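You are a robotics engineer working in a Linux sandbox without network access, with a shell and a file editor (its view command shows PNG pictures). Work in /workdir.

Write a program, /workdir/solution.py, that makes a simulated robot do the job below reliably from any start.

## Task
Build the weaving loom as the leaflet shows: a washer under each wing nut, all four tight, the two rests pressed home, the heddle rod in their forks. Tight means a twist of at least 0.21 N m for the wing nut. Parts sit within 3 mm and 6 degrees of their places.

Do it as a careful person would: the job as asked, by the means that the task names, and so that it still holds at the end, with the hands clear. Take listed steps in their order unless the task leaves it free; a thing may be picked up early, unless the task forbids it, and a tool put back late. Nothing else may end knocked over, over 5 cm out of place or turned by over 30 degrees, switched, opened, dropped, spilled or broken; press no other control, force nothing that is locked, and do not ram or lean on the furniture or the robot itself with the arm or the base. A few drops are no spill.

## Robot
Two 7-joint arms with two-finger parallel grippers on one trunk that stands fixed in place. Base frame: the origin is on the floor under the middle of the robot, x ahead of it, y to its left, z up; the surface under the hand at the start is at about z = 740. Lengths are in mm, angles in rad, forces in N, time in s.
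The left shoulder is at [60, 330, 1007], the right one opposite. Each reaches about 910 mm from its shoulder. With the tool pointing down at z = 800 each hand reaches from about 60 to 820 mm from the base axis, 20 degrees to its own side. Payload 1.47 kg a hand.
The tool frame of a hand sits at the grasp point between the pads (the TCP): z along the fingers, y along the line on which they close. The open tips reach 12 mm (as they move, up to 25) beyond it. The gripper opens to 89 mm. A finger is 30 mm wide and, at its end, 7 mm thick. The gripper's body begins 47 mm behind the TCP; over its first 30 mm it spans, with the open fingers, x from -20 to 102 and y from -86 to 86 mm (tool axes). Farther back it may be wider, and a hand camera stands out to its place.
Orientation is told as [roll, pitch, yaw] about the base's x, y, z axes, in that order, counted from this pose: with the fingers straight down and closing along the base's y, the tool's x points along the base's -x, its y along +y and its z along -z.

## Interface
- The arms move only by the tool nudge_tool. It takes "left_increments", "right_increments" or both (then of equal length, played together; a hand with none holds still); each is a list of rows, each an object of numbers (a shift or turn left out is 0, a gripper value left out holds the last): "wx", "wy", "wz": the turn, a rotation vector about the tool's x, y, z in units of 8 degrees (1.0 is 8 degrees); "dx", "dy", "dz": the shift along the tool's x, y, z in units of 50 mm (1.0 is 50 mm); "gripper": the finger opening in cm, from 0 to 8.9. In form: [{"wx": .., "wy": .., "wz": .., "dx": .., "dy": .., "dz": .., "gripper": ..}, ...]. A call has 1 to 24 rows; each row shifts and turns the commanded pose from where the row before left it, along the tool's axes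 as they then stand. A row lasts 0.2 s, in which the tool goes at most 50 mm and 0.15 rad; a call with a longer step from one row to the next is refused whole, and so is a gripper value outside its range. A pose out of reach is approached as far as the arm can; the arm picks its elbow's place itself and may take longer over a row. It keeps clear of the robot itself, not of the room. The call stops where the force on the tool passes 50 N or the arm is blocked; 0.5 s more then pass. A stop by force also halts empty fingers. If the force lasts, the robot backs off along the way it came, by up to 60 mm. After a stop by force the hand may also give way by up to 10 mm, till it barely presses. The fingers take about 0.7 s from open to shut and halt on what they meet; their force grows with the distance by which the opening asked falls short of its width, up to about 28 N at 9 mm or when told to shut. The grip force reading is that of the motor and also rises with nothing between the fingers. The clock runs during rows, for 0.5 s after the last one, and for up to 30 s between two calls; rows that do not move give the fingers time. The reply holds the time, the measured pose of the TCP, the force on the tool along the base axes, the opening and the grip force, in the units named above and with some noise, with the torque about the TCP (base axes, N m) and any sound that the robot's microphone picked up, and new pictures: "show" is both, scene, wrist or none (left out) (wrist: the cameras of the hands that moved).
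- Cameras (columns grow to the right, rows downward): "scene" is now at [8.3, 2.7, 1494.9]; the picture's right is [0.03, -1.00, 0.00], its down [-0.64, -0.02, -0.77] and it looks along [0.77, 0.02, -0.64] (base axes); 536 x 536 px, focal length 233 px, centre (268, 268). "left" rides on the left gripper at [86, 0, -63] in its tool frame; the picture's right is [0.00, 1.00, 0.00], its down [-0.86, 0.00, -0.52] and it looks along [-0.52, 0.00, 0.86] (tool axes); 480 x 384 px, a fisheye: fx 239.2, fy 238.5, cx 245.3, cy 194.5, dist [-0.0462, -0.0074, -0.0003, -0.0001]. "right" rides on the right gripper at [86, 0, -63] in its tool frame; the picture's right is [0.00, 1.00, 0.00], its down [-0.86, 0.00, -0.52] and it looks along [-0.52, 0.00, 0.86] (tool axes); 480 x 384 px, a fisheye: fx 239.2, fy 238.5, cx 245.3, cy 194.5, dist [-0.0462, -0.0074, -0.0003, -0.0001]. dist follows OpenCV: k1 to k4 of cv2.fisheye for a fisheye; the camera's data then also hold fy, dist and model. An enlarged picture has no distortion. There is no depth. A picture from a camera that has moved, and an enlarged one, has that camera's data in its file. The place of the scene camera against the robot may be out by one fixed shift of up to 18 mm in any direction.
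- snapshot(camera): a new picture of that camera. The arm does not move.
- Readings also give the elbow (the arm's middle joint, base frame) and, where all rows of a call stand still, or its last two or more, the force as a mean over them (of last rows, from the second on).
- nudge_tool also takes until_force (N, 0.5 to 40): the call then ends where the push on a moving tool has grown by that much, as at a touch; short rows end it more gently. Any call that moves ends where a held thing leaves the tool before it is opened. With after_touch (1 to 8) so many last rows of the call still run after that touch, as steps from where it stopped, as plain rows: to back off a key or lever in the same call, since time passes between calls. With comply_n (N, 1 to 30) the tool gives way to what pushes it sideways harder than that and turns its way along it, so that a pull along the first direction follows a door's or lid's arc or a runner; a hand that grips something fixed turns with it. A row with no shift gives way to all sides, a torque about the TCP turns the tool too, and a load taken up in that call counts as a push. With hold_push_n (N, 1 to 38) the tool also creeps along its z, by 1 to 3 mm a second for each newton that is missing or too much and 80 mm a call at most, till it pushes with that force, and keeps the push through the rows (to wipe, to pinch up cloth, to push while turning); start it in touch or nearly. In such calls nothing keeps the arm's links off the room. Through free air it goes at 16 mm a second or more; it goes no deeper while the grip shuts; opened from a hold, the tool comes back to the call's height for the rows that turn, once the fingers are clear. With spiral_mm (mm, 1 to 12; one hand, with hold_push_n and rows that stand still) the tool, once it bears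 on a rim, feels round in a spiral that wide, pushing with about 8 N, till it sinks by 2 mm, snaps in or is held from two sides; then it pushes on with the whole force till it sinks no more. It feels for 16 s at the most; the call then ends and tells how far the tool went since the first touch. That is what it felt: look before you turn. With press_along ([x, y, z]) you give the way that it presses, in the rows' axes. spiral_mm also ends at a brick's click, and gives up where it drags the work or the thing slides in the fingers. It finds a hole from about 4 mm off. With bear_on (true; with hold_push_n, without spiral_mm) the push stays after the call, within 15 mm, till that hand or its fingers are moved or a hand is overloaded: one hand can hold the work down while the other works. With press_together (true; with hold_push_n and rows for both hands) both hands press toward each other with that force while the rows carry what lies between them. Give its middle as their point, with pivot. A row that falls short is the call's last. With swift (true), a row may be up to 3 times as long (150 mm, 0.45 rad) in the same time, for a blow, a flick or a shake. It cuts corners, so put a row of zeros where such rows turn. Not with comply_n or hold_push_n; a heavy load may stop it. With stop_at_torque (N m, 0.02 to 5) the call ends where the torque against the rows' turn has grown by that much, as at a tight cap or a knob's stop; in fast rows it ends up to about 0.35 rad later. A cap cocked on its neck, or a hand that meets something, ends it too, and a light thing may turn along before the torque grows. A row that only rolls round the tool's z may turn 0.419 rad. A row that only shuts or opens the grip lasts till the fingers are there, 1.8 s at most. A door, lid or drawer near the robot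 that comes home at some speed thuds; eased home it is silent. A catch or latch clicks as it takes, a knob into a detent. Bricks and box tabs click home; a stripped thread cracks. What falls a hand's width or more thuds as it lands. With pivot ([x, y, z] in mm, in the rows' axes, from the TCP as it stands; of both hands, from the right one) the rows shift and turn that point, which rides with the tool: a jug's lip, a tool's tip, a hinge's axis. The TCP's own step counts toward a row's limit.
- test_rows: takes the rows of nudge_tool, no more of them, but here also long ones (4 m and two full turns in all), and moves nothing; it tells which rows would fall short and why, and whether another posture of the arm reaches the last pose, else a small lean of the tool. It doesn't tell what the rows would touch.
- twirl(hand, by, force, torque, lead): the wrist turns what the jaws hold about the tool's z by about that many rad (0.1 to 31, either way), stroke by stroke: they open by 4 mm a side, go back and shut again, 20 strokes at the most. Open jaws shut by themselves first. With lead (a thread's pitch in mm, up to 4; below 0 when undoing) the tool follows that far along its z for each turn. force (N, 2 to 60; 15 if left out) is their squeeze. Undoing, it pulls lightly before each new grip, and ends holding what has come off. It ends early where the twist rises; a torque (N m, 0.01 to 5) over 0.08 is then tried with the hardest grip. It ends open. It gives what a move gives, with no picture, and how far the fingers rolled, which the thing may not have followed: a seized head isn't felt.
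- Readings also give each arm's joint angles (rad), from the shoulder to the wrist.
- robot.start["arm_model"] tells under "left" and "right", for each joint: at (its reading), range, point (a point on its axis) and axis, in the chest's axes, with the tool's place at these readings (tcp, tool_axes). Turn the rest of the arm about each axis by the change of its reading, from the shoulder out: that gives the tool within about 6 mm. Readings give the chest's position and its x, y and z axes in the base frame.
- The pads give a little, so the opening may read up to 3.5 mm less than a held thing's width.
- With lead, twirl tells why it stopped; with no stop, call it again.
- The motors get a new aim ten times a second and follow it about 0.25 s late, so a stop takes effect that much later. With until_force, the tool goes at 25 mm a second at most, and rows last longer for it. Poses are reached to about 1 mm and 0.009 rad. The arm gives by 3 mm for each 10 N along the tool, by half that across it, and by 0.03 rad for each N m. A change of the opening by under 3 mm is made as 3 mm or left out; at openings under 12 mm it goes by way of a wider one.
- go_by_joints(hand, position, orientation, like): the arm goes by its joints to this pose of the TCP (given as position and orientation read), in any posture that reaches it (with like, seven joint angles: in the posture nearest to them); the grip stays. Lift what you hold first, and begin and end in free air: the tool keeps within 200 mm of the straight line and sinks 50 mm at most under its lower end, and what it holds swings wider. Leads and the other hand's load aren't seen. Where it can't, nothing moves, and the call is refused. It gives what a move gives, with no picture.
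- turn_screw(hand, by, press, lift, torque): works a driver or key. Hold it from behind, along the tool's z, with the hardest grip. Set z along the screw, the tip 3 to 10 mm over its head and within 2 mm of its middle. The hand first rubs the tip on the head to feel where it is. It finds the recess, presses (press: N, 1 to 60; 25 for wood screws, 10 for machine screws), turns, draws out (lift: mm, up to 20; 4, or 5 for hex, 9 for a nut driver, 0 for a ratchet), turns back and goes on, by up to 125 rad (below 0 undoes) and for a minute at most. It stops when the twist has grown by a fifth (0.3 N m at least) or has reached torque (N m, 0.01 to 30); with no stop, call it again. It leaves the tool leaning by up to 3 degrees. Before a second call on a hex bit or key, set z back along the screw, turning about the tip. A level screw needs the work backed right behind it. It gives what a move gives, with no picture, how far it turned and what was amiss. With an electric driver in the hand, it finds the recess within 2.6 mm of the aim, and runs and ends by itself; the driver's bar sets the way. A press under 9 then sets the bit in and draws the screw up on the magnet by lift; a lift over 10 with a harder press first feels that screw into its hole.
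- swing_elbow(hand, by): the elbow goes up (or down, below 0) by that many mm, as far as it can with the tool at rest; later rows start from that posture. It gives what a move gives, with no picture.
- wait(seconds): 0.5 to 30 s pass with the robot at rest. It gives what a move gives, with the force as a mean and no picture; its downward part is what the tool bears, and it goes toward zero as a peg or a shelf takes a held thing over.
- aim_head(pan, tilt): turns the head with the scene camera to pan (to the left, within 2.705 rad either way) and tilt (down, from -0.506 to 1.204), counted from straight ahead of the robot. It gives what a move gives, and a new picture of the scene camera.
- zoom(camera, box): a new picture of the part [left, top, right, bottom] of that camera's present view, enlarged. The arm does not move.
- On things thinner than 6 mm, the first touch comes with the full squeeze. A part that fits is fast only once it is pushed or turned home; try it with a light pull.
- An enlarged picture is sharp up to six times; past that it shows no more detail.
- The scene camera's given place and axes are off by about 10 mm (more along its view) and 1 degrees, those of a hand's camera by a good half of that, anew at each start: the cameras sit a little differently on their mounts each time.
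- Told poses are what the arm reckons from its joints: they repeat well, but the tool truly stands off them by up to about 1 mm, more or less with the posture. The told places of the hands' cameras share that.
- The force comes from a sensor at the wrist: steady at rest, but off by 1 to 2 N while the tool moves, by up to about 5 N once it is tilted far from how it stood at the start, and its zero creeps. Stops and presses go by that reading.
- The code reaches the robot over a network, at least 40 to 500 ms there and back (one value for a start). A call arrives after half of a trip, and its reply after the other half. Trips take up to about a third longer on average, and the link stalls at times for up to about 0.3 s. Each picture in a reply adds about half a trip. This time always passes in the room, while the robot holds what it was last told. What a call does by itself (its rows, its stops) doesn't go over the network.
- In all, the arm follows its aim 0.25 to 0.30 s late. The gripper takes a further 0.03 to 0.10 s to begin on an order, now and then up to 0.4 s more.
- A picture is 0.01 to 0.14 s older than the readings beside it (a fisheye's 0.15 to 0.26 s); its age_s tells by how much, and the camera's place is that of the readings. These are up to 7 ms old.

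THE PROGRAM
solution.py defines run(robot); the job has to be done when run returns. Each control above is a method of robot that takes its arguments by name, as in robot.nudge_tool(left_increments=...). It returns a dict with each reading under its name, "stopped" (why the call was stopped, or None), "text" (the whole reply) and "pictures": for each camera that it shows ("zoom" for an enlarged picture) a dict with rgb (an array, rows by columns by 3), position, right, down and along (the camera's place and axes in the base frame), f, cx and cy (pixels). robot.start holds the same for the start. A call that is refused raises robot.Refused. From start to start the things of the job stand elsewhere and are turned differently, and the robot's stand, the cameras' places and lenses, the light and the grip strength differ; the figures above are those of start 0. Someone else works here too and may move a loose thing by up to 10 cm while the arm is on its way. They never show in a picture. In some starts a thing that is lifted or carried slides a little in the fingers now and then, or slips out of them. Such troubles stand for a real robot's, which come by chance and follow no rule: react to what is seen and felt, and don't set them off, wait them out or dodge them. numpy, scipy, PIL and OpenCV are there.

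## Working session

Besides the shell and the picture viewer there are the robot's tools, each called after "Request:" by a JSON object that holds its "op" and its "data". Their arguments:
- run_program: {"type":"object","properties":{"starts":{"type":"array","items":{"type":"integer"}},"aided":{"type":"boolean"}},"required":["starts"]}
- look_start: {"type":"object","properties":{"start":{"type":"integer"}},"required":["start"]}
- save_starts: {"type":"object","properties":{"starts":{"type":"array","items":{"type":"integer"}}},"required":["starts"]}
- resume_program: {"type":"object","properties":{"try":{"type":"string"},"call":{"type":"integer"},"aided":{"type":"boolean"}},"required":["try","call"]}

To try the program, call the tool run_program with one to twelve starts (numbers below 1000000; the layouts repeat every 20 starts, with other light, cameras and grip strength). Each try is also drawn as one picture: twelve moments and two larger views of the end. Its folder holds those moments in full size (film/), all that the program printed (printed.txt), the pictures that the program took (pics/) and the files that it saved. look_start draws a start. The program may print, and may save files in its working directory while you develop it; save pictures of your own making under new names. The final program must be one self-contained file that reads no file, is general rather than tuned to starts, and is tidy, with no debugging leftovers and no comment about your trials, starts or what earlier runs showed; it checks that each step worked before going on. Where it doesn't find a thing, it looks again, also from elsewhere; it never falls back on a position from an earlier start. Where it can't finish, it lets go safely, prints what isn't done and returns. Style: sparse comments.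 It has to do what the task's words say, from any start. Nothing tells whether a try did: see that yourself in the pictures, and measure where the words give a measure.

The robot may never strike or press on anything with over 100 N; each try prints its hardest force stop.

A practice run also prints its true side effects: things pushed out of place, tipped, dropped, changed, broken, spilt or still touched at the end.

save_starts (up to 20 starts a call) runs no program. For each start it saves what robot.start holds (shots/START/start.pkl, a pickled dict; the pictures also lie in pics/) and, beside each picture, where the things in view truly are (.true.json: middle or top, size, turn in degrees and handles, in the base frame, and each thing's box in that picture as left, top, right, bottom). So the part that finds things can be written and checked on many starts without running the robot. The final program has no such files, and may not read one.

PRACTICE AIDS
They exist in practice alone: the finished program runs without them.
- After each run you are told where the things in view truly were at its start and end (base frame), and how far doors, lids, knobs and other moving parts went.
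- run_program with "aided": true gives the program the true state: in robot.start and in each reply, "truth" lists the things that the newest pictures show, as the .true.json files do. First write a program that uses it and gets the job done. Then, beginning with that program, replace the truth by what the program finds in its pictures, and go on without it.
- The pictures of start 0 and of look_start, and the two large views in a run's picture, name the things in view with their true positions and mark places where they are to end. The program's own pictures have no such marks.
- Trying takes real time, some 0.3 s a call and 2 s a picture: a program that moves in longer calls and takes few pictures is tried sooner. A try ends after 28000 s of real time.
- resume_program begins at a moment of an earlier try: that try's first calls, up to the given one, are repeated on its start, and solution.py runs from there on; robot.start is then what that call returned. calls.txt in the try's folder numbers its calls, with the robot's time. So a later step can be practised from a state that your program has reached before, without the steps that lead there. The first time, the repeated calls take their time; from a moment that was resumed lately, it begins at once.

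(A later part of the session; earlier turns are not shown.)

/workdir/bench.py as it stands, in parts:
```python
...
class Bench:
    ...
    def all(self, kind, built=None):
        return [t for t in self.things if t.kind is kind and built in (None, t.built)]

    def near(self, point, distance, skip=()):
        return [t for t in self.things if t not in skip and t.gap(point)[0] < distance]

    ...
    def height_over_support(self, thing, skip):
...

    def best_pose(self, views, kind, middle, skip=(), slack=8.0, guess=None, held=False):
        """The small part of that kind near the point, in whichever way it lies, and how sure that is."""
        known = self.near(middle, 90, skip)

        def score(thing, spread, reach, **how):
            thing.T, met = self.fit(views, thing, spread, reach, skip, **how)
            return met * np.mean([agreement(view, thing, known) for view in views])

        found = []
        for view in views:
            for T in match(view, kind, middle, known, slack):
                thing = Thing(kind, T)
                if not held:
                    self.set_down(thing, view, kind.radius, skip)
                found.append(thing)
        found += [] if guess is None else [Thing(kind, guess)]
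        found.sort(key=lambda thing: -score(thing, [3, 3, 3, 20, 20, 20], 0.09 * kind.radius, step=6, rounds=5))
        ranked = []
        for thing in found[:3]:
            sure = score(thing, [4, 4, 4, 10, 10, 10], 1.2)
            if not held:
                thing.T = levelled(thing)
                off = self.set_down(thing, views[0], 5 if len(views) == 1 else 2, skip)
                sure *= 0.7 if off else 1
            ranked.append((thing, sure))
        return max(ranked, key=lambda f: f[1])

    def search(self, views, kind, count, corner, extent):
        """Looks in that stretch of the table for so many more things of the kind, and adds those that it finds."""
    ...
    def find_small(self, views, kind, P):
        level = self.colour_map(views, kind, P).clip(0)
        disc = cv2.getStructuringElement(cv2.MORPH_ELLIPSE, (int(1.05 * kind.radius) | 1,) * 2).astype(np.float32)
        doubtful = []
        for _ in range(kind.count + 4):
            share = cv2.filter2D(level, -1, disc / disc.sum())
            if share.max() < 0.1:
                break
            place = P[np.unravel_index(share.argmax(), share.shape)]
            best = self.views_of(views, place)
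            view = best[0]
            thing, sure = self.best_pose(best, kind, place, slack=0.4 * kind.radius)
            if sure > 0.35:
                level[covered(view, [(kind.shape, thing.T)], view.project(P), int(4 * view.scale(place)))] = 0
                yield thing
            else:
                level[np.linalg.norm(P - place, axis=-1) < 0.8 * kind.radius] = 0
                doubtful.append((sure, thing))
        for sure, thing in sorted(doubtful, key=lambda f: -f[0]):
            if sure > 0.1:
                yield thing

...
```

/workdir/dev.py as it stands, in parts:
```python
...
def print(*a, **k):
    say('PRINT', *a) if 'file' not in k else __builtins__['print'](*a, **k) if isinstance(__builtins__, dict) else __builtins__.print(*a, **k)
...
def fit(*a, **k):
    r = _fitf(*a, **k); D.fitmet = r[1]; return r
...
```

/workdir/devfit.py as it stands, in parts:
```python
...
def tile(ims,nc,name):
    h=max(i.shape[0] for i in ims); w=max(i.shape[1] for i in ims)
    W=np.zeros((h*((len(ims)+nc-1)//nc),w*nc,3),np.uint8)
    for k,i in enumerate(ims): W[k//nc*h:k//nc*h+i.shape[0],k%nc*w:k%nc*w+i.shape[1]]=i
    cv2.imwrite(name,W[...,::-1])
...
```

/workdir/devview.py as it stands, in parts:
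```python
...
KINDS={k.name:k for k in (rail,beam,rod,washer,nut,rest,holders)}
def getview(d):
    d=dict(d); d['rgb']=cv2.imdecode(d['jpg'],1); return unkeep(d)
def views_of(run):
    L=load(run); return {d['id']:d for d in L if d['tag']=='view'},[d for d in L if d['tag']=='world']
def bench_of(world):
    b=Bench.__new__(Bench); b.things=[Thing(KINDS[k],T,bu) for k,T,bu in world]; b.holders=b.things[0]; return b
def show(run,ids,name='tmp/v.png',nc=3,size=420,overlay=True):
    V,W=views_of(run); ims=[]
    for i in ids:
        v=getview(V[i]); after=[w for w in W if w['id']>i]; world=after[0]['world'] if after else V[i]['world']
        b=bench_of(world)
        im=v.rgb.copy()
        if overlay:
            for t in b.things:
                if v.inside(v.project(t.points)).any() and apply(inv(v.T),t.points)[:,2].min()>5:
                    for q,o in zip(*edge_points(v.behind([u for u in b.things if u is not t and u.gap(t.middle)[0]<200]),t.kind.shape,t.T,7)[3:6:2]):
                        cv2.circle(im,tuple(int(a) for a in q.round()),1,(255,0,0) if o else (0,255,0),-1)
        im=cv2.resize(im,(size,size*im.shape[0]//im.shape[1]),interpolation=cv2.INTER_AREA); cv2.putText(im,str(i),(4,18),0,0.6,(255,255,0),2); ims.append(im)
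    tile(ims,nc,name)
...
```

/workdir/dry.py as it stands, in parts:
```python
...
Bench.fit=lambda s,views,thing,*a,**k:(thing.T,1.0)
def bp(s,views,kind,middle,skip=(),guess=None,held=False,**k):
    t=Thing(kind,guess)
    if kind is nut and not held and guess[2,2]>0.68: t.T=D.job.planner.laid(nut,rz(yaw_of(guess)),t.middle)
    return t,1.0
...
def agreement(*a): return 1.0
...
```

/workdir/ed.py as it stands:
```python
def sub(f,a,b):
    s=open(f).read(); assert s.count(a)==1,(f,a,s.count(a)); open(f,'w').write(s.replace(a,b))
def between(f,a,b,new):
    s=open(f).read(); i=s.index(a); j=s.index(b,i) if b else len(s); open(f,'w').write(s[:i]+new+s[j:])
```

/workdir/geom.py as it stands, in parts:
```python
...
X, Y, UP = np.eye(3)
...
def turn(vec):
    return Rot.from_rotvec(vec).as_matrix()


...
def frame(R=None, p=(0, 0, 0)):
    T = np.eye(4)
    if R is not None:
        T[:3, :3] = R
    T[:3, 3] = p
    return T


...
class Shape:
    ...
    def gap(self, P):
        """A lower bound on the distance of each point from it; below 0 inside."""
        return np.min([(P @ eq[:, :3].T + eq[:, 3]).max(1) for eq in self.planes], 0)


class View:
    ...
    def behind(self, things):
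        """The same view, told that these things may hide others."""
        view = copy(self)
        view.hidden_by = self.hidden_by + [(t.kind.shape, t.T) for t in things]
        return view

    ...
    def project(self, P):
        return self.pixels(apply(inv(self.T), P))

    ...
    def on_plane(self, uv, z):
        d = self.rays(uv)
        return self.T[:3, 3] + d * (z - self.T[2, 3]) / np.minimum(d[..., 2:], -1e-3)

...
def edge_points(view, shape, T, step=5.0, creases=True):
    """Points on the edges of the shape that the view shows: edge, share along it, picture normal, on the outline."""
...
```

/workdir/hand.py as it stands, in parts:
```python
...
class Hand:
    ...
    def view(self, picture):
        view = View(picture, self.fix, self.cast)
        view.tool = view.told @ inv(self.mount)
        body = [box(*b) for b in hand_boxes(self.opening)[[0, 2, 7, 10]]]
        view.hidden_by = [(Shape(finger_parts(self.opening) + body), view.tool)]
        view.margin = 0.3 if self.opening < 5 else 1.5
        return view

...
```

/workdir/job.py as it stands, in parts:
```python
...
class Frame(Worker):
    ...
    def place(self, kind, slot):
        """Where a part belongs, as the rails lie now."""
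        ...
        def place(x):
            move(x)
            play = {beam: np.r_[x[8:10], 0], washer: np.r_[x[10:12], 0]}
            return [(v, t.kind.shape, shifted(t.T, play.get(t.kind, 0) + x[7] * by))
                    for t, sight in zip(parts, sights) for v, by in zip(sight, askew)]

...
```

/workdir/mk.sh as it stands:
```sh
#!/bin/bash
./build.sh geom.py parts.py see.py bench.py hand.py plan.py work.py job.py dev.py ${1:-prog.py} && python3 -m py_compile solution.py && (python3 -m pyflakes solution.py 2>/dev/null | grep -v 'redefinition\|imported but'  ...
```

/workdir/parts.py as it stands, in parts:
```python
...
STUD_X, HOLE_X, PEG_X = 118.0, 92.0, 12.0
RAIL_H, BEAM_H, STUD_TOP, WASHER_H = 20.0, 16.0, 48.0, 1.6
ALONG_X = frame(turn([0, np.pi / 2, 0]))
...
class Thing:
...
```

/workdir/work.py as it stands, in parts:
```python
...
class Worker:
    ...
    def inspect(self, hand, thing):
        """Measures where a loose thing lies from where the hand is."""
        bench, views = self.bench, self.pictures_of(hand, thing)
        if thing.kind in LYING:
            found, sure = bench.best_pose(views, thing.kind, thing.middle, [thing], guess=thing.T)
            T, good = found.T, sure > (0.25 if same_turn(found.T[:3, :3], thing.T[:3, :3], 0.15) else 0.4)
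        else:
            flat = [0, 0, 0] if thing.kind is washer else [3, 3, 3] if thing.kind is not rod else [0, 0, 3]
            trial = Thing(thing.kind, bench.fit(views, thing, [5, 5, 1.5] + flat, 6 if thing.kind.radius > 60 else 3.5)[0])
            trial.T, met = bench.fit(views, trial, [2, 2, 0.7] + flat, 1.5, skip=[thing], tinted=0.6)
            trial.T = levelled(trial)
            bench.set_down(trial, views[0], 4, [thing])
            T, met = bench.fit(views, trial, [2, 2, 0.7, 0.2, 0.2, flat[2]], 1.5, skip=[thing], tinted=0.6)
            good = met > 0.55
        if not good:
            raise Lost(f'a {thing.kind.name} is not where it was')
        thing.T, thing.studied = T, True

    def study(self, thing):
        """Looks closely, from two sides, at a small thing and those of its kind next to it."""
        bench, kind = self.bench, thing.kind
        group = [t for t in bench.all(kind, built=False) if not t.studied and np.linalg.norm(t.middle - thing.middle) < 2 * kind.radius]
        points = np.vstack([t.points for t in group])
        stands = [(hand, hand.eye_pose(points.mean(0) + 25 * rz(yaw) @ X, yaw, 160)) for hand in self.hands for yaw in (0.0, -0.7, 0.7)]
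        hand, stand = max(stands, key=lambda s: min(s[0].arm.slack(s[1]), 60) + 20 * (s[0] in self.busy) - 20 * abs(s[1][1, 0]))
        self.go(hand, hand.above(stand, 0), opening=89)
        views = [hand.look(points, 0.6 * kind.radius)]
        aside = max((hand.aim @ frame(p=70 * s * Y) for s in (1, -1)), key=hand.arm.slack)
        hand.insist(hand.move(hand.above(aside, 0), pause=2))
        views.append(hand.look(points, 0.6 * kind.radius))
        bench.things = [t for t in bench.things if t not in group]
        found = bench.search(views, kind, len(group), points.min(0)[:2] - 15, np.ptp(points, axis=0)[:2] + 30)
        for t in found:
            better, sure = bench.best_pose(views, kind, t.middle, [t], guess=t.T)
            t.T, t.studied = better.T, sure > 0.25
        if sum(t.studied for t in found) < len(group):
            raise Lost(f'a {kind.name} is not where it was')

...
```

```bash
cd /workdir; cat geom.py
```

```text
from copy import copy
import numpy as np
import cv2
from scipy.spatial import ConvexHull
from scipy.spatial.transform import Rotation as Rot

X, Y, UP = np.eye(3)


class Trouble(Exception):
    pass


class Lost(Trouble):
    pass


class Refusal(Trouble):
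    pass


def unit(v):
    v = np.asarray(v, float)
    return v / (np.linalg.norm(v, axis=-1, keepdims=True) + 1e-12)


def turn(vec):
    return Rot.from_rotvec(vec).as_matrix()


def rz(a):
    return turn([0, 0, a])


def yaw_of(T):
    return np.arctan2(T[1, 0], T[0, 0])


def heading(along):
    """Level axes with x that way."""
    return rz(np.arctan2(along[1], along[0]))


def angle_of(R):
    return np.arccos(np.clip((np.trace(R) - 1) / 2, -1, 1))


def frame(R=None, p=(0, 0, 0)):
    T = np.eye(4)
    if R is not None:
        T[:3, :3] = R
    T[:3, 3] = p
    return T


def shifted(T, by):
    return frame(T[:3, :3], T[:3, 3] + by)


def inv(T):
    return frame(T[:3, :3].T, -T[:3, :3].T @ T[:3, 3])


def apply(T, P):
    return np.asarray(P, float) @ T[:3, :3].T + T[:3, 3]


def wrap(a, period=2 * np.pi):
    return (a + period / 2) % period - period / 2


def box(x, y, z):
    return np.array([[a, b, c] for a in x for b in y for c in z], float)


def ring(r, z, x=0.0, y=0.0, n=32):
    a = np.arange(n) * 2 * np.pi / n
    return np.stack([x + r * np.cos(a), y + r * np.sin(a), np.full(n, float(z))], 1)


def lathe(profile, x=0.0, y=0.0, n=32):
    return np.vstack([ring(r, z, x, y, n) for r, z in profile])


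def prism(outline_xz, half_y):
    return np.array([[x, s * half_y, z] for x, z in outline_xz for s in (-1, 1)], float)


class Shape:
    """A union of convex parts, with the rims of its holes as extra edges."""

    def __init__(self, parts, rims=(), tint=None, only=None):
        self.tint, self.only = tint, only
        self.parts = [np.asarray(p, float) for p in parts]
        self.planes, edges, n1, n2, owner = [], [], [], [], []
        first = 0
        for k, p in enumerate(self.parts):
            hull = ConvexHull(p)
            eq = hull.equations
            self.planes.append(eq[np.unique(eq.round(5), axis=0, return_index=True)[1]])
            for f, (tri, near) in enumerate(zip(hull.simplices, hull.neighbors)):
                for c, g in enumerate(near):
                    if g > f and eq[f, :3] @ eq[g, :3] < 0.9999:
                        edges.append(first + np.delete(tri, c))
                        n1.append(eq[f, :3]), n2.append(eq[g, :3]), owner.append(k)
            first += len(p)
        for pts, normal in rims:
            for i in range(len(pts)):
                edges.append([first + i, first + (i + 1) % len(pts)])
                n1.append(normal), n2.append(normal), owner.append(-1)
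            first += len(pts)
        self.V = np.vstack(self.parts + [pts for pts, _ in rims])
        self.E, self.owner = np.array(edges), np.array(owner)
        self.n1, self.n2 = np.array(n1, float), np.array(n2, float)
        self.sharp = ((self.n1 * self.n2).sum(1) < 0.8) | (self.owner < 0)
        self.centres = np.array([p.mean(0) for p in self.parts] + [np.zeros(3)])
        self.radii = np.array([np.linalg.norm(p - p.mean(0), axis=1).max() for p in self.parts])

    def blocks(self, eye, P, reach=1.0, grow=-0.03):
        """Which of the lines from eye to P, cut off at that share of their length, pass through it."""
        hit, towards = np.zeros(len(P), bool), self.centres[:-1] - eye
        close = (towards ** 2).sum(1) - (unit(P - eye) @ towards.T) ** 2 < (self.radii + 2 * abs(grow)) ** 2
        for k in np.flatnonzero(close.any(0)):
            eq, rays = self.planes[k], close[:, k]
            start = eq[:, :3] @ eye + eq[:, 3] - grow
            rate = (P[rays] - eye) @ eq[:, :3].T
            t = -start / np.where(np.abs(rate) < 1e-9, 1e-9, rate)
            enter = np.where(rate < 0, t, 0).max(1)
            leave = np.where(rate >= 0, t, reach).min(1)
            hit[rays] |= enter < np.minimum(leave, reach)
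        return hit

    def surface(self, spacing):
        """Points on its sharp edges and over its faces."""
        rng, points = np.random.default_rng(0), [self.V]
        for a, b in self.V[self.E[self.sharp]]:
            points.append(np.linspace(a, b, int(np.linalg.norm(b - a) / spacing * 2) + 2))
        for part in self.parts:
            corners = part[ConvexHull(part).simplices]
            area = np.linalg.norm(np.cross(corners[:, 1] - corners[:, 0], corners[:, 2] - corners[:, 0]), axis=1) / 2
            faces = rng.choice(len(area), int(area.sum() / spacing ** 2), p=area / area.sum())
            points.append(np.einsum('ni,nij->nj', rng.dirichlet([1, 1, 1], len(faces)), corners[faces]))
        return np.vstack(points)

    def gap(self, P):
        """A lower bound on the distance of each point from it; below 0 inside."""
        return np.min([(P @ eq[:, :3].T + eq[:, 3]).max(1) for eq in self.planes], 0)


class View:
    """A picture with its camera; fix is the camera's true pose in its told frame."""

    def __init__(self, pic, fix=np.eye(4), cast=(0, 0)):
        self.rgb, self.cast = np.asarray(pic['rgb']), cast
        axes = np.stack([pic['right'], pic['down'], pic['along']], 1)
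        self.told = frame(Rot.from_matrix(axes).as_matrix(), pic['position'])
        self.T = self.told @ fix
        self.f = np.array([pic['f'], pic.get('fy', pic['f'])])
        self.c = np.array([pic['cx'], pic['cy']]) - 0.5
        self.k = np.asarray(pic['dist']) if pic.get('model') == 'fisheye' else None
        self.size = np.array(self.rgb.shape[1::-1])
        self.smooth = cv2.GaussianBlur(self.rgb.astype(np.float32), (0, 0), 0.8)
        self.hidden_by, self.margin = [], 1.5

    def behind(self, things):
        """The same view, told that these things may hide others."""
        view = copy(self)
        view.hidden_by = self.hidden_by + [(t.kind.shape, t.T) for t in things]
        return view

    def hues(self, uv):
        """Red over green and green over blue at these pixels, as logarithms, less those of the board."""
        return -np.diff(np.log(sample(self.smooth, uv) + 6), axis=-1) - self.cast

    def bend(self, t):
        return t * (1 + sum(k * t ** (2 * i + 2) for i, k in enumerate(self.k)))

    def pixels(self, Q):
        if self.k is None:
            return self.c + self.f * Q[..., :2] / np.maximum(Q[..., 2:], 1e-3)
        r = np.linalg.norm(Q[..., :2], axis=-1, keepdims=True) + 1e-9
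        return self.c + self.f * Q[..., :2] / r * self.bend(np.minimum(np.arctan2(r, Q[..., 2:]), 1.5))

    def project(self, P):
        return self.pixels(apply(inv(self.T), P))

    def rays(self, uv):
        q = (np.asarray(uv, float) - self.c) / self.f
        if self.k is not None:
            r = np.linalg.norm(q, axis=-1, keepdims=True) + 1e-9
            t = np.linspace(0, 1.5, 300)
            q = q / r * np.tan(np.interp(r, self.bend(t), t))
        return unit(np.concatenate([q, np.ones_like(q[..., :1])], -1)) @ self.T[:3, :3].T

    def on_plane(self, uv, z):
        d = self.rays(uv)
        return self.T[:3, 3] + d * (z - self.T[2, 3]) / np.minimum(d[..., 2:], -1e-3)

    def inside(self, uv, margin=2):
        return ((uv > margin) & (uv < self.size - 1 - margin)).all(-1)

    def sees(self, P):
        ok, eye = self.inside(self.project(P)), self.T[:3, 3]
        for k, (shape, T) in enumerate(self.hidden_by):
            back, ends = inv(T), P[ok] + 3 * (k > 0) * unit(eye - P[ok])
            ok[ok] = ~shape.blocks(apply(back, eye), apply(back, ends), grow=self.margin)
        return ok

    def scale(self, P):
        """Pixels per mm at P."""
        q = apply(inv(self.T), P)
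        return self.f[0] / (q[2] if self.k is None else np.linalg.norm(q))


def sample(image, uv):
    flat = uv.reshape(-1, 2).astype(np.float32)
    rows = np.zeros((-(-len(flat) // 1024) * 1024, 2), np.float32)
    rows[:len(flat)] = flat
    out = cv2.remap(image, rows.reshape(-1, 1024, 2), None, cv2.INTER_LINEAR, borderMode=cv2.BORDER_REPLICATE)
    return out.reshape(len(rows), -1)[:len(flat)].reshape(uv.shape[:-1] + image.shape[2:])


def edge_points(view, shape, T, step=5.0, creases=True):
    """Points on the edges of the shape that the view shows: edge, share along it, picture normal, on the outline."""
    eye = apply(inv(T), view.T[:3, 3])
    A, B = shape.V[shape.E[:, 0]], shape.V[shape.E[:, 1]]
    to_eye = unit(eye - A)
    f1, f2 = (shape.n1 * to_eye).sum(1), (shape.n2 * to_eye).sum(1)
    border = (f1 > 0) != (f2 > 0)
    crease = shape.sharp & (np.minimum(f1, f2) > 0.2) & ((shape.owner < 0) | creases)
    e = np.flatnonzero(border | crease)
    length = np.linalg.norm(view.project(apply(T, A[e])) - view.project(apply(T, B[e])), axis=1)
    count = np.minimum(length, 1500) / step
    marks = np.cumsum(count)
    at = np.arange(0.5, marks[-1]) if len(e) else np.zeros(0)
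    k = np.searchsorted(marks, at)
    e, t = e[k], 1 - (marks[k] - at) / count[k]
    P = A[e] + t[:, None] * (B[e] - A[e])
    raised = P + (shape.owner[e] < 0)[:, None] * shape.n1[e]
    keep = view.sees(apply(T, P))
    keep[keep] = ~shape.blocks(eye, raised[keep])
    e, t, P = e[keep], t[keep], P[keep]
    uv = view.project(apply(T, P))
    along = unit(view.project(apply(T, P + 0.1 * unit(B[e] - A[e]))) - uv)
    normal = np.stack([along[:, 1], -along[:, 0]], 1)
    outward = view.project(apply(T, P + 0.1 * unit(P - shape.centres[shape.owner[e]]))) - uv
    normal *= np.where((normal * outward).sum(1) < 0, -1, 1)[:, None]
    outline = border[e] & ~shape.blocks(eye, P, reach=3.0)
    keep = np.ones(len(P), bool) if shape.only is None else shape.only(P, outline)
    return e[keep], t[keep], P[keep], uv[keep], normal[keep], outline[keep]


def find_edges(view, uv, normal, outline, reach, tint=None):
    """The offset along each normal to the picture's edge, and that edge's weight."""
    s = np.arange(-reach - 1.5, reach + 1.51, 0.5)
    along = np.stack([-normal[:, 1], normal[:, 0]], 1)
    at = uv[:, None, None] + s[None, :, None, None] * normal[:, None, None] \
        + np.array([-1.5, 0, 1.5])[None, None, :, None] * along[:, None, None]
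    colour = sample(view.smooth, at).mean(2)
    slope = np.linalg.norm(colour[:, 2:] - colour[:, :-2], axis=2)
    score = slope / (colour[:, 1:-1].mean(2) + 40)
    if tint is not None:
        level = tint(colour)
        fall = np.pad(level[:, :-4] - level[:, 4:], ((0, 0), (1, 1)), 'edge')
        score = np.where(outline[:, None], score * np.clip(fall / 0.15, 0.02, 1), score)
    s = s[1:-1]
    peak = (slope[:, 1:-1] >= slope[:, :-2]) & (slope[:, 1:-1] > slope[:, 2:])
    best = (np.sqrt(score[:, 1:-1]) * peak * np.exp(-0.5 * (s[1:-1] / reach) ** 2)).argmax(1) + 1
    i = np.arange(len(uv))
    a, b, c = slope[i, best - 1], slope[i, best], slope[i, best + 1]
    shift = np.clip(0.25 * (a - c) / np.minimum(a - 2 * b + c, -1e-6), -0.5, 0.5)
    weight = np.clip((score[i, best] - 0.02) / 0.1, 0, 1) * peak[i, best - 1]
    return s[best] + shift, weight


def warm(c):
    return np.log((c[..., 0] + 8) / (c[..., 2] + 8))


def dark(c):
    return -np.log(c.mean(-1) + 8)


def nudged(T, x):
    """T shifted by x[:3] (mm) and turned about its own origin by x[3:6] (0.01 rad), both in the outer axes."""
    return frame(turn(np.asarray(x[3:6]) / 100) @ T[:3, :3], T[:3, 3] + x[:3])


def fit(place, spread, reach, step=4.0, rounds=6, tinted=1.0):
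    """Fits x, which starts at 0 with that spread, so that the shapes of place(x) meet the pictures' edges.

    place(x) lists (view, shape, pose); tinted is the share of the rounds that heed the shapes' colours.
    Returns x and the share of the edges that were met.
    """
    spread = np.maximum(np.asarray(spread, float), 1e-4)
    x = np.zeros(len(spread))
    met = 0.0
    for done in np.minimum(np.arange(rounds) / max(rounds - 2, 1), 1):
        found, total = [], 0.0
        for k, (view, shape, T) in enumerate(place(x)):
            P, uv, normal, outline = edge_points(view, shape, T, step)[2:]
            if len(P) < 4:
                continue
            wide = np.clip(reach * view.scale(apply(T, P.mean(0))), 2, 70) ** (1 - done) * 2 ** done
            offset, weight = find_edges(view, uv, normal, outline, wide, shape.tint if done < 1.01 * tinted else None)
            share = np.where(outline, 1.0, 0.5)
            found.append((k, P, uv + offset[:, None] * normal, normal, weight * share, np.full(len(P), wide / 4)))
            total += share.sum()
        if not found:
            return x, 0.0
        weight, width = (np.concatenate([f[i] for f in found]) for i in (4, 5))

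        def misses(x):
            items = place(x)
            return np.concatenate([((items[k][0].project(apply(items[k][2], P)) - at) * normal).sum(1)
                                   for k, P, at, normal, _, _ in found])

        r, x0 = misses(x), x.copy()
        J = np.stack([(misses(x + 1e-2 * e) - r) / 1e-2 for e in np.eye(len(x))], 1)
        for _ in range(6):
            now = r + J @ (x - x0)
            w = weight / (1 + (now / width) ** 2) / (3 * width) ** 2
            x = x - np.linalg.solve(J.T @ (w[:, None] * J) + np.diag(spread ** -2), J.T @ (w * now) + x / spread ** 2)
        met = (np.minimum(3 * weight, 1) * np.where(weight > 0, 1, 0) * (np.abs(r + J @ (x - x0)) < 1.3)).sum() / len(weight)
    return x, met


def refine(views, shape, T, spread, reach, **how):
    x, met = fit(lambda x: [(v, shape, nudged(T, x)) for v in views], spread, reach, **how)
    return nudged(T, x), met
```

```bash
cd /workdir; cat > t_st.py <<'E'
from devview import *
run=sys.argv[1]; t=float(sys.argv[2]); kind=KINDS[sys.argv[3]]
V,W=views_of('runs/'+run)
ids=[i for i,d in V.items() if d['time']<=t+0.5][-2:]
print(ids)
views=[getview(V[i]) for i in ids]
b=bench_of(V[ids[-1]]['world'])
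mid=views[0].on_plane(views[0].size/2,770)
old=min(b.all(kind),key=lambda t:np.linalg.norm(t.middle-mid)); b.things.remove(old); P=old.points
print('old',old.T[:3,3].round(1))
found=b.search(views,kind,1,P.min(0)[:2]-15,np.ptp(P,axis=0)[:2]+30)
print('found',[(t.T[:3,3].round(1),t.T[2,2]) for t in found])
for t in found+[old]:
    be,sure=b.best_pose(views,kind,t.middle,[t],guess=t.T); print(be.T[:3,3].round(1),be.T[2,2],sure)
    known=b.near(t.middle,90,[t])
    print([round(agreement(v,be,known),2) for v in views], b.fit(views,be,[1,1,1,1,1,1],1.2,[t])[1], b.height_over_support(be,[t]))
ims=[]
for v in views:
    im=v.rgb.copy()
    for q,o in zip(*edge_points(v.behind([u for u in b.things if u not in found and u.gap(be.middle)[0]<200]),be.kind.shape,be.T,7)[3:6:2]):
        cv2.circle(im,tuple(int(a) for a in q.round()),1,(255,0,0) if o else (0,255,0),-1)
    ims.append(cv2.resize(im,(480,480)))
tile(ims,2,'tmp/v.png')
E
python3 t_st.py 024_start168 912.3 rest
```

```text
[154, 155]
old [ 656.7 -351.5  761.9]
found []
[ 656.8 -352.3  762.2] 0.9999999999998008 0.44517201169697684
[np.float64(0.77), np.float64(0.73)] 0.5659124098621405 0.0
```

View /workdir/tmp/v.png

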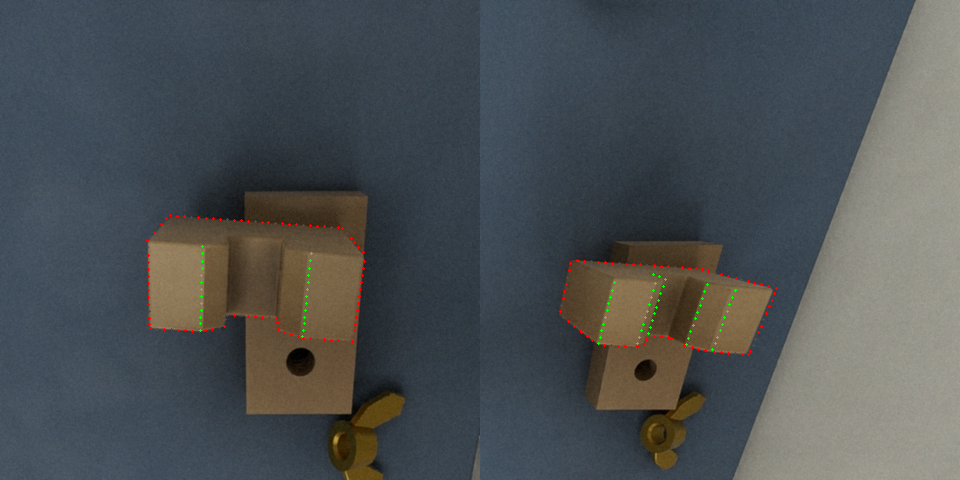

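```bash
cd /workdir; cp -r geom.py parts.py see.py bench.py hand.py plan.py work.py job.py dev.py dry.py old/ 2>/dev/null; python3 - <<'E'
from ed import *
sub('bench.py','''            thing, sure = self.best_pose(best, kind, place, slack=0.4 * kind.radius)
''','''            thing, sure = self.best_pose(best, kind, place, slack=0.4 * kind.radius)
            if sure < 0.35:
                raised = view.on_plane(view.project(place), place[2] + 0.8 * kind.radius)
                thing, sure = max((thing, sure), self.best_pose(best, kind, raised, slack=0.4 * kind.radius), key=lambda f: f[1])
''')
E
python3 t_st.py 024_start168 912.3 rest; python3 t_st.py 024_start168 987.3 rest; grep -n 'not where it was' runs/024_start153/dev.log; cat t_reg.py | head -40
```

```text
[154, 155]
old [ 656.7 -351.5  761.9]
found [(array([ 656.9, -352.3,  800.2]), np.float64(-0.9999999999997901))]
[ 656.9 -352.3  800.2] -0.9999999999999838 0.26177910837121826
[np.float64(0.73), np.float64(0.71)] 0.3580329674208587 0.0
[ 662.9 -355.   792.9] -0.9591883901468026 0.0005214697650923521
[np.float64(0.02), np.float64(0.0)] 0.10920719797996914 -6.0
[178, 179]
old [ 657.6 -351.5  762.1]
found [(array([ 656.9, -351.3,  797.7]), np.float64(-0.9793920894383359))]
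[ 656.9 -352.5  799.9] -0.9999999999999831 0.26871927759143743
[np.float64(0.74), np.float64(0.72)] 0.36669715984978457 0.0
[ 656.9 -352.6  761.6] 0.9999999999997875 0.0737464633646911
[np.float64(0.09), np.float64(0.29)] 0.560952897226771 -6.0
165: 570.2 #339 PRINT a rest is not where it was
from devview import *
import re,glob,time
np.set_printoptions(precision=1,suppress=True,linewidth=200)
def six(T): return np.r_[T[:3,3], Rot.from_matrix(T[:3,:3]).as_rotvec()*100]
stats={}
for run in sorted(glob.glob('runs/'+sys.argv[1]+'*')):
    V,W=views_of(run)
    for l in open(run+'/dev.log'):
        m=re.search(r'regard v(\d+) \w w (\S+) (\[.*?\])',l)
        if not m: continue
        i=int(m.group(1)); d=V[i]; b=bench_of(d['world']); tool=d['tool']
        thing=min((t for t in b.things[1:] if not t.built),key=lambda t:t.gap(apply(tool,[0,0,20]))[0])
        views=[getview(V[j]) for j in range(i,i+1+(thing.kind.radius>60))]
        old=[w for w in W if w['id']>i][0]['world'][b.things.index(thing)][1]
        t=time.process_time(); T,met=b.held_pose(views,thing,d['opening']<5); t=time.process_time()-t
        om=float(l.split()[-1]); diff=tool[:3,:3].T@(apply(T,thing.kind.middle)-apply(old,thing.kind.middle))
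        stats.setdefault(thing.kind.name+' p'*(d['opening']<5),[]).append((met,om,t))
        if met<0.8 or np.abs(diff).max()>0.6: print(run[-3:],i,thing.kind.name,d['opening'],f'met {met:.2f} old {om:.2f} t {t:.1f}','new-old',diff,'new-prior',tool[:3,:3].T@(apply(T,thing.kind.middle)-thing.middle),round(angle_of(T[:3,:3].T@thing.T[:3,:3]),2))
for k,s in stats.items(): s=np.array(s); print(k,len(s),(100*np.percentile(s[:,0],[0,10,50])).round(),(100*np.percentile(s[:,1],[0,10,50])).round(),s[:,2].mean())
```

```bash
cd /workdir; python3 - <<'E'
from ed import *
sub('bench.py','slack=8.0, guess=None, held=False)','slack=8.0, guesses=(), held=False)')
sub('bench.py','''        found += [] if guess is None else [Thing(kind, guess)]
''','''        found += [Thing(kind, T) for T in guesses]
''')
sub('bench.py','''        ranked = []
        for thing in found[:3]:
''','''        ranked = []
        turned_over = [Thing(kind, t.T @ frame(turn(np.pi * X), REST_H * UP)) for t in found[:2] if kind is rest and t.T[2, 2] < -0.9]
        for thing in found[:3] + turned_over:
''')
sub('parts.py','RAIL_H, BEAM_H, STUD_TOP, WASHER_H = 20.0, 16.0, 48.0, 1.6','RAIL_H, BEAM_H, REST_H, STUD_TOP, WASHER_H = 20.0, 16.0, 38.0, 48.0, 1.6')
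sub('work.py','[thing], guess=thing.T)','[thing], guesses=[thing.T])')
sub('work.py','''            better, sure = bench.best_pose(views, kind, t.middle, [t], guess=t.T)
''','''            guesses = [old.T for old in (t, *group) if np.linalg.norm(old.middle - t.middle) < kind.radius]
            better, sure = bench.best_pose(views, kind, t.middle, [t], guesses=guesses)
''')
sub('t_st.py','guess=t.T','guesses=[t.T]')
sub('t_st.py','found+[old]','found')
sub('dry.py','skip=(),guess=None,held=False,**k):\n','skip=(),guesses=(),held=False,**k):\n    guess=guesses[0]\n')
E
python3 t_st.py 024_start168 912.3 rest; python3 t_st.py 024_start168 987.3 rest; ./lf 024_start153 545 660 160
```

```text
[154, 155]
old [ 656.7 -351.5  761.9]
found [(array([ 656.8, -352.3,  762.2]), np.float64(0.99999999999979))]
[ 656.8 -352.3  762.2] 0.9999999999997902 0.44683395276129306
[np.float64(0.77), np.float64(0.73)] 0.5660108080351508 0.0
[178, 179]
old [ 657.6 -351.5  762.1]
found [(array([ 656.1, -358.9,  760.4]), np.float64(0.979664754090543))]
[ 656.9 -352.6  762. ] 0.9999999999999843 0.4528662547743518
[np.float64(0.77), np.float64(0.73)] 0.5708206852106495 0.0
547 [550.8 -239. 852.8] w 88.8 F [0.4 -0.4 -0.1] M -0.02 J7 0.168
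548 [551.2 -309.4 853.] w 88.8 F [0.2 -0.4 -0.1] M -0.02 J7 0.016
548 v94 met 0.75 <rest [586.6 -243.5 757.3] yaw -12.6 tilt 90.4> <rest [618.4 -247.2 757.3] yaw -114.2 tilt 90.4>
548 (<[589. -231. 757.] right c7.6 w50+14 p0/r0->p0 [405. 8. 748.]> False) 13.2s
570 [581.7 -228.4 815.2] w 63.9 F [0.1 -0.4 -0.2] M -0.02 J7 0.379
570 inspect v96 r <rest [586.6 -243.5 757.3] yaw -12.6 tilt 90.4> d [0. 0. 0. 0. -0. -0.] met 0.00
570 PRINT a rest is not where it was
574 survey
591 refit v97 [-3.2 3.6 0.] -2.8 met 0.91
611 refit v115 [0.8 0.9 0.] 0.1 met 0.77
611 gauge v115 beam 1 met 0.94 [0.1 0.3 0.1]
611 audit [] built 6 [[0.8, -6.2], [-0.9, -6.2]]
611 STEP put_rest 0
611 study <rest [618.5 -248.3 757.] yaw -113.8 tilt 89.7>
626 [380.4 520.2 980.1] w 88.8 F [-1.3 -0.7 0.4] M 0.02 J7 -0.419
630 [572. -253.3 853.7] w 88.8 F [0.2 -0.5 -0.2] M -0.02 J7 0.133
632 [572.1 -323.3 853.4] w 88.8 F [0.2 -0.4 -0.2] M -0.02 J7 -0.012
632 v119 met 0.79 <rest [618.8 -247.4 757.1] yaw -114.4 tilt 90.1>
632 study <rest [589.3 -171.5 757.6] yaw -16.0 tilt 90.9>
638 [532.8 -157.1 854.4] w 88.8 F [0.1 -0.3 -0.2] M -0.02 J7 0.353
640 [532.1 -226.8 853.7] w 88.8 F [0.2 -0.3 -0.1] M -0.02 J7 0.202
640 v121 met 0.64 <rest [589.1 -171.1 757.] yaw -15.8 tilt 90.0>
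640 (<[593. -159. 757.] right c3.0 w40+14 p-17/r-0->p73 [675. 199. 773.]> True) 1.6s
648 [597.2 -142.9 819.4] w 54.1 F [0.3 -0.5 -0.2] M -0.02 J7 -0.703
648 inspect v123 r <rest [588.8 -170.4 757.] yaw -15.8 tilt 90.0> d [-0.4 -0. 0.5 -0. -0. -0.] met 0.67
648 clasp <[592. -158. 757.] right c2.5 w40+14 p-17/r0->p73 [675. 199. 773.]>
651 [597.7 -142.4 812.6] w 54.1 F [0.2 -0.4 -0.1] M -0.02 J7 -0.7
652 [596.1 -141.6 812.7] w 54.1 F [0.2 -0.4 -0.1] M -0.02 J7 -0.698
653 [597.4 -141.3 811.6] w 54.1 F [0.2 -0.3 0.] M -0.02 J7 -0.686
654 [597.2 -141.8 812.5] w 54.1 F [-0.1 -0.4 -0.2] M -0.01 J7 -0.698
657 until_force=3.5 [596.1 -142.2 776.5] w 54.1 F [0.1 -0.6 -0.2] M -0.02 J7 -0.677
657 lower -0.61 miss [-0.85 -0.51] F [0.1 -0.6 -0.2] w 54.1
658 [596.1 -142.1 776.6] w 40.0 F [0.1 -0.5 0.1] M -0.02 J7 -0.677
658 grip 31 40.0
```

```bash
cd /workdir; cat t_shear.py; python3 t_shear.py 024 2>&1 | cut -c1-260 | head -50; grep -h 'heard' runs/024*/dev.log | sed -E 's/.*(heard[^|]{0,40}).*/\1/' | sort | uniq -c
```

```text
import re,sys,glob,numpy as np
for run in sorted(glob.glob(f'runs/{sys.argv[1]}*')):
    out=[]; step=''
    for l in open(run+'/dev.log'):
        if 'STEP' in l: step=''.join(w[0] for w in l.split()[3].split('_'))+''.join(l.split()[4:5])
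        if 'TRUTH' in l:
            g=lambda n:np.array([eval(a) for a in re.findall(n+r' (\[[^\]]*\])',l)])
            R,B=g('rail'),g('beam')
            if len(R)==2 and len(B)==2:
                a=(R[0]-R[1])[:2]; b=(B[0]-B[1])[:2]; a*=np.sign(a[0]); b*=np.sign(b[1])
                out.append(f'{step}:{a@b/np.linalg.norm(b):.1f}/{np.degrees(np.arctan2(-b[0],b[1])):.1f}')
    print(run[-3:],*out)
151 so3:-1.7/1.5 pr0:-1.6/1.5 pr0:-0.9/1.2 pr1:-0.7/1.5 pr1:-1.4/1.7 pr:-1.4/1.7
153 sn2:6.6/-2.7 pr0:6.0/-2.2 pr0:5.8/-2.4 pr1:4.7/-2.4
154 sn1:2.8/-0.2 sn1:4.6/-0.5 pr0:5.4/-0.7 pr0:6.4/-0.7 pr1:6.2/-1.0 pr1:5.4/-0.7 pr:4.7/-1.5
157 sn2:2.8/-0.2 sn2:5.4/-4.1 pr0:4.4/-4.1 pr0:4.2/-4.4 pr1:5.4/-4.1 pr1:5.6/-3.9 pr:3.4/-4.1
158 so1:2.4/-13.2
159
160 sn0:4.1/-3.2
161 sn2:4.7/-1.5 pr0:4.7/-1.5 pr0:4.9/-1.2 pr1:3.9/-1.2
164 sn0:0.8/-2.4 pr0:0.8/-2.4 pr0:0.8/-2.4 pr1:0.8/-2.4 pr1:0.6/-2.7 pr:0.6/-2.7
167 sn3:0.9/-1.2 pr0:-0.1/-1.2 pr0:-0.1/-1.2 pr1:-0.1/-1.2
168 sn0:-0.2/-0.2 sn0:-1.9/-1.0 pr0:-0.7/-0.7 pr0:-0.1/-1.2
186 sn1:0.4/0.5 pr0:2.6/0.7
     17 heard: snap q 
```

```bash
cd /workdir; for r in runs/024*; do echo -n "${r: -3}: "; awk '/STEP start_nut/{f=1} /STEP (put_rest|check|screw)/{f=0} f&&/gauge.*washer/{g=1} f&&g&&/ lower /{printf "%s ", $4; n++} /hold_push/{g=0}' $r/dev.log; echo; done; grep -h CURVE runs/024*/dev.log | cut -c1-330
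```

```text
151: -0.74 -0.51 -0.56 0.76 
153: -0.05 
154: -0.75 
157: -0.36 
158: 3.48 0.38 
159: -0.65 
160: 0.71 
161: -0.47 -0.03 -0.16 2.12 
164: 1.62 
167: -0.76 0.43 
168: -0.66 
186: -0.81 -0.06 6.57 3.37 3.37 5.20 0.01 
 791.8 #560 CURVE 20 -0.043:0.02 -0.087:0.03 -0.132:0.07 -0.179:0.06 -0.223:0.08 -0.265:0.11 -0.308:0.12 -0.357:0.13 -0.397:0.17 -0.443:0.21 -0.493:0.22 -0.530:0.22 -0.575:0.25 -0.621:0.27 -0.666:0.31 -0.710:0.32 -0.755:0.36 -0.797:0.38 -0.842:0.42
 590.3 #324 CURVE 20 -0.040:0.05 -0.089:0.05 -0.133:0.04 -0.176:0.06 -0.219:0.07 -0.268:0.08 -0.311:0.08 -0.352:0.11 -0.400:0.10 -0.445:0.14 -0.494:0.15 -0.534:0.18 -0.577:0.20 -0.621:0.23 -0.672:0.24 -0.712:0.28 -0.757:0.30 -0.801:0.32 -0.846:0.29 -0.888:0.35 -0.934:0.41 -0.978:0.43 -1.021:0.41 -1.064:0.48 -1.108:0.46 -1.159:0.
 833.5 #467 CURVE 20 -0.041:0.02 -0.088:0.04 -0.128:0.04 -0.176:0.07 -0.219:0.08 -0.262:0.11 -0.308:0.16 -0.353:0.14 -0.398:0.17 -0.440:0.19 -0.486:0.20 -0.529:0.24 -0.575:0.24 -0.616:0.28 -0.667:0.30 -0.713:0.32 -0.754:0.35 -0.796:0.36 -0.841:0.41 -0.887:0.38 -0.934:0.41 -0.974:0.41 -1.018:0.40 -1.063:0.48 -1.110:0.50 -1.152:0.
 515.3 #350 CURVE 20 -0.047:0.06 -0.088:0.06 -0.132:0.06 -0.177:0.09 -0.221:0.12 -0.265:0.13 -0.308:0.15 -0.350:0.17 -0.399:0.21 -0.443:0.23 -0.486:0.23 -0.530:0.26 -0.575:0.31 -0.619:0.30 -0.661:0.33 -0.701:0.38 -0.752:0.39 -0.793:0.41 -0.837:0.44 -0.884:0.48 -0.928:0.50 -0.975:0.37 -1.020:0.47 -1.062:0.52 -1.102:0.60 -1.144:0.
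 556.1 #384 CURVE 20 -0.031:0.45 -0.071:0.51 -0.107:0.73 -0.152:0.82 -0.197:0.81 -0.246:0.74 -0.284:0.75 -0.329:0.76 -0.375:0.82 -0.420:0.87 -0.464:0.91 -0.507:0.86 -0.551:0.86 -0.593:0.85 -0.640:0.88 -0.684:0.87 -0.729:0.91 -0.775:0.82 -0.820:0.91 -0.865:0.83 -0.911:0.82 -0.956:0.78 -1.001:0.75 -1.050:0.77 -1.094:0.76 -1.139:0.
 598.8 #394 CURVE 4 -0.042:0.03 -0.093:0.03 -0.133:0.04 -0.184:0.05 -0.229:0.04 -0.273:0.05 -0.317:0.05 -0.360:0.05 -0.405:0.05 -0.449:0.06 -0.502:0.06 -0.545:0.04 -0.591:0.06 -0.634:0.05 -0.678:0.05 -0.719:0.04 -0.764:0.04 -0.817:0.04 -0.858:0.05 -0.905:0.05 -0.945:0.04 -0.994:0.06 -1.037:0.04 -1.081:0.04 -1.130:0.04 -1.170:0.0
 630.6 #414 CURVE 4 -0.043:0.10 -0.086:0.09 -0.131:0.12 -0.175:0.13 -0.222:0.13 -0.266:0.16 -0.308:0.18 -0.353:0.19 -0.396:0.21 -0.442:0.24 -0.484:0.23 -0.531:0.31 -0.573:0.31 -0.622:0.31 -0.664:0.32 -0.711:0.38
 744.2 #452 CURVE 10 -0.043:0.06 -0.089:0.06 -0.133:0.05 -0.177:0.06 -0.222:0.05 -0.264:0.07 -0.311:0.07 -0.353:0.07 -0.400:0.07 -0.445:0.07 -0.491:0.07 -0.543:0.07 -0.585:0.06 -0.627:0.06 -0.675:0.06 -0.718:0.07 -0.761:0.06 -0.810:0.07 -0.854:0.07 -0.895:0.06 -0.941:0.07 -0.988:0.08 -1.032:0.07 -1.075:0.07 -1.126:0.07 -1.168:0.
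 703.9 #381 CURVE 20 -0.038:0.10 -0.087:0.11 -0.128:0.12 -0.169:0.13 -0.219:0.15 -0.263:0.17 -0.305:0.24 -0.350:0.21 -0.393:0.24 -0.441:0.27 -0.485:0.29 -0.530:0.38
```

```bash
cd /workdir; for r in 158 151; do grep -B5 -A12 'not between' runs/024_start$r/dev.log | grep -v 'TRUTH\|<' | sed -E 's/ +/ /g' | cut -c1-150; echo; done; ./lf 024_start160 690 760 150 | head -50
```

```text
 583.2 #354 gauge v109 washer 1 met 0.92 [-0.1 0. 0.8]
 594.0 #360 ! nudge_tool stopped in row 5 (left hand): the force on the tool changed by as much as was asked; the commanded pose now lies on the row's
 594.0 #360 lower 3.48 miss [ 0.63 -0.31] F [0.5 0.2 0.4] w 2.8
 598.9 #362 lower 0.38 miss [-0.07 0.39] F [ 1. -0.2 -0.3] w 2.8
 603.0 #363 hold_push_n=4 stop_at_torque=0.07 [727.6 121.4 826.7] aim [-0.3 -0.3 0. ] w 2.8 F [0.2 0.2 3.5] M 0.04 J7 -1.239
 607.5 #364 PRINT the wings of a nut are not between the fingers
 611.4 #366 survey
 629.9 #390 refit v111 [-0.2 -0.8 0. ] 0.1 met 0.83
 655.0 #402 refit v129 [0.2 0.8 0. ] -0.0 met 0.94
 655.0 #402 gauge v129 beam 0 met 1.00 [-0.4 0.1 -0.3]
 655.0 #402 gauge v129 washer 1 met 1.00 [ 0.5 -0. 0. ]
 655.0 #402 gauge v129 wing nut 1 met 0.91 [0. 0.2 4.8]
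 655.0 #402 audit [] built 6 [[-0.7, -1.1], [0.5, -1.1]]
 655.0 #402 stock board [689.63 121.13 749. -0. -0. 0.18] [ 2.37 0.77 15.42 0.07 0.31 -0.03] [-0.48 -3.5 4.18 -0.01 0.01 -0.38]

 607.8 #468 hold_push_n=4 stop_at_torque=0.07 [530.8 79. 824.7] aim [ 0.7 -0.2 1. ] w 2.7 F [-0.1 0.2 3.2] M 0.03 J7 1.215
 615.8 #470 hold_push_n=4 stop_at_torque=0.07 [531.5 79.7 823.8] aim [-0. -0.9 1.5] w 2.7 F [-1.2 -1.3 4.7] M 0.03 J7 1.222
 623.1 #472 hold_push_n=4 stop_at_torque=0.07 [532. 79.1 823.6] aim [-0.5 -0.3 1.2] w 2.7 F [-0.1 0.2 2.5] M 0.03 J7 1.227
 630.4 #474 hold_push_n=4 stop_at_torque=0.07 [532.3 77. 823.2] aim [-0.8 1.8 1.1] w 2.7 F [1.2 0. 3. ] M 0.02 J7 1.229
 638.4 #476 hold_push_n=4 stop_at_torque=0.07 [532. 77.9 822.6] aim [-0.5 0.9 1.2] w 2.7 F [ 0.8 -2.6 4.1] M 0.02 J7 1.234
 643.0 #477 PRINT the wings of a nut are not between the fingers
 646.2 #479 survey
 662.4 #505 refit v157 [0.2 0.3 0. ] 0.1 met 0.95
 678.8 #517 refit v175 [-0.3 0.2 0. ] 0.1 met 0.95
 678.8 #517 gauge v175 beam 0 met 0.99 [ 0. -0.4 -0. ]
 678.8 #517 gauge v175 wing nut 3 met 0.83 [ 0. -0. 2.7]
 678.8 #517 audit [] built 6 [[1.4, -1.0], [-0.5, -1.0]]
 678.8 #517 stock board [689.97 69.44 749. 0. 0. 0.01] [ 0.39 -0.28 -1.68 1.16 -0.76 -0.21] [ 4.62 4.98 8.67 -0.11 -1.26 -0.09]

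690 [697.2 219.7 826.7] w 40.0 F [0.6 -6.2 14.4] M -0.01 J7 1.529
691 [696.4 219.7 820.9] w 40.0 F [2. -6.5 15.3] M 0.09 J7 1.527
692 [696.1 219.6 819.9] w 40.0 F [3.1 -7.2 15.2] M 0.14 J7 1.524
693 [696.2 219.5 819.2] w 40.0 F [3.8 -7.1 13.8] M 0.06 J7 1.529
695 until_force=6 [695.8 219.6 817.3] w 40.0 F [3.3 -9.8 18.5] M 0.05 J7 1.536
695 lower 3.59 miss [0.43 -0.91] F [3.3 -9.8 18.5] w 40.0
698 until_force=15 [693.3 225.4 816.] w 40.0 F [3.1 -4.3 17.3] M 0.17 J7 1.538
699 until_force=6 [693.3 225.3 815.9] w 40.0 F [0.4 -0.9 0.8] M 0.19 J7 1.545
699 lower 2.19 miss [-2.07 4.79] F [0.4 -0.9 0.8] w 40.0
702 until_force=15 [693.1 225. 815.9] w 40.0 F [-1.9 -3. 4.] M 0.15 J7 1.546
704 until_force=6 [694.5 222.1 815.9] w 40.0 F [-1.7 -0.5 1.4] M 0.09 J7 1.55
704 lower 2.19 miss [-0.87 1.59] F [-1.7 -0.5 1.4] w 40.0
706 [695.4 220.5 845.8] w 40.0 F [0.1 -1.1 -3.] M 0.15 J7 1.52
708 [696.3 219.4 861.2] w 40.0 F [0.1 -1. -2.9] M 0.14 J7 1.485
708 refit v117 [0. -0. 0.] -0.0 met 0.06
708 PRINT the frame is not where it was
708 put_back right
718 lower 5.85 miss [-3.4 2.4] F [1.1 -0.4 -0.5] w 40.0
721 survey
741 refit v118 [0. -0. 0.] -0.0 met 0.02
741 find_frame ..
741 PRINT the frame is not in sight
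741 survey
```

```bash
cd /workdir; for n in 017 018 019 020 021 022 023 024; do echo -n "$n ($(ls -d runs/${n}* | wc -l)): "; for d in runs/${n}*; do grep -h 'END real' $d/dev.log 2>/dev/null | awk '{printf "%d/%s/%d/%d ", $1,$2,$5,$7}'; done; echo; done
```

```text
017 (1): 599/#482/280/9 
018 (1): 722/#610/1062/15 
019 (1): 581/#474/325/8 
020 (1): 520/#436/30/8 
021 (12): 159/#140/619/33 608/#446/2072/88 691/#459/2488/280 813/#536/2790/416 593/#441/2157/189 701/#522/2549/204 819/#631/3071/340 506/#427/1821/92 1052/#594/3553/384 675/#420/2178/107 1705/#976/7464/234 997/#575/3493/188 
022 (1): 
023 (12): 45/#48/356/17 48/#48/372/13 50/#48/342/13 57/#48/442/19 58/#48/420/15 47/#48/330/13 51/#48/381/15 52/#48/388/13 50/#48/371/14 50/#48/341/12 60/#48/394/14 51/#48/389/15 
024 (12): 1001/#695/5054/138 1010/#652/5339/152 723/#463/4304/78 830/#461/4823/71 1000/#566/5115/123 1000/#751/5599/95 1001/#775/5517/119 1000/#614/5191/118 900/#548/4750/96 1001/#620/5091/137 1005/#553/4849/119 1001/#668/4600/140 
```

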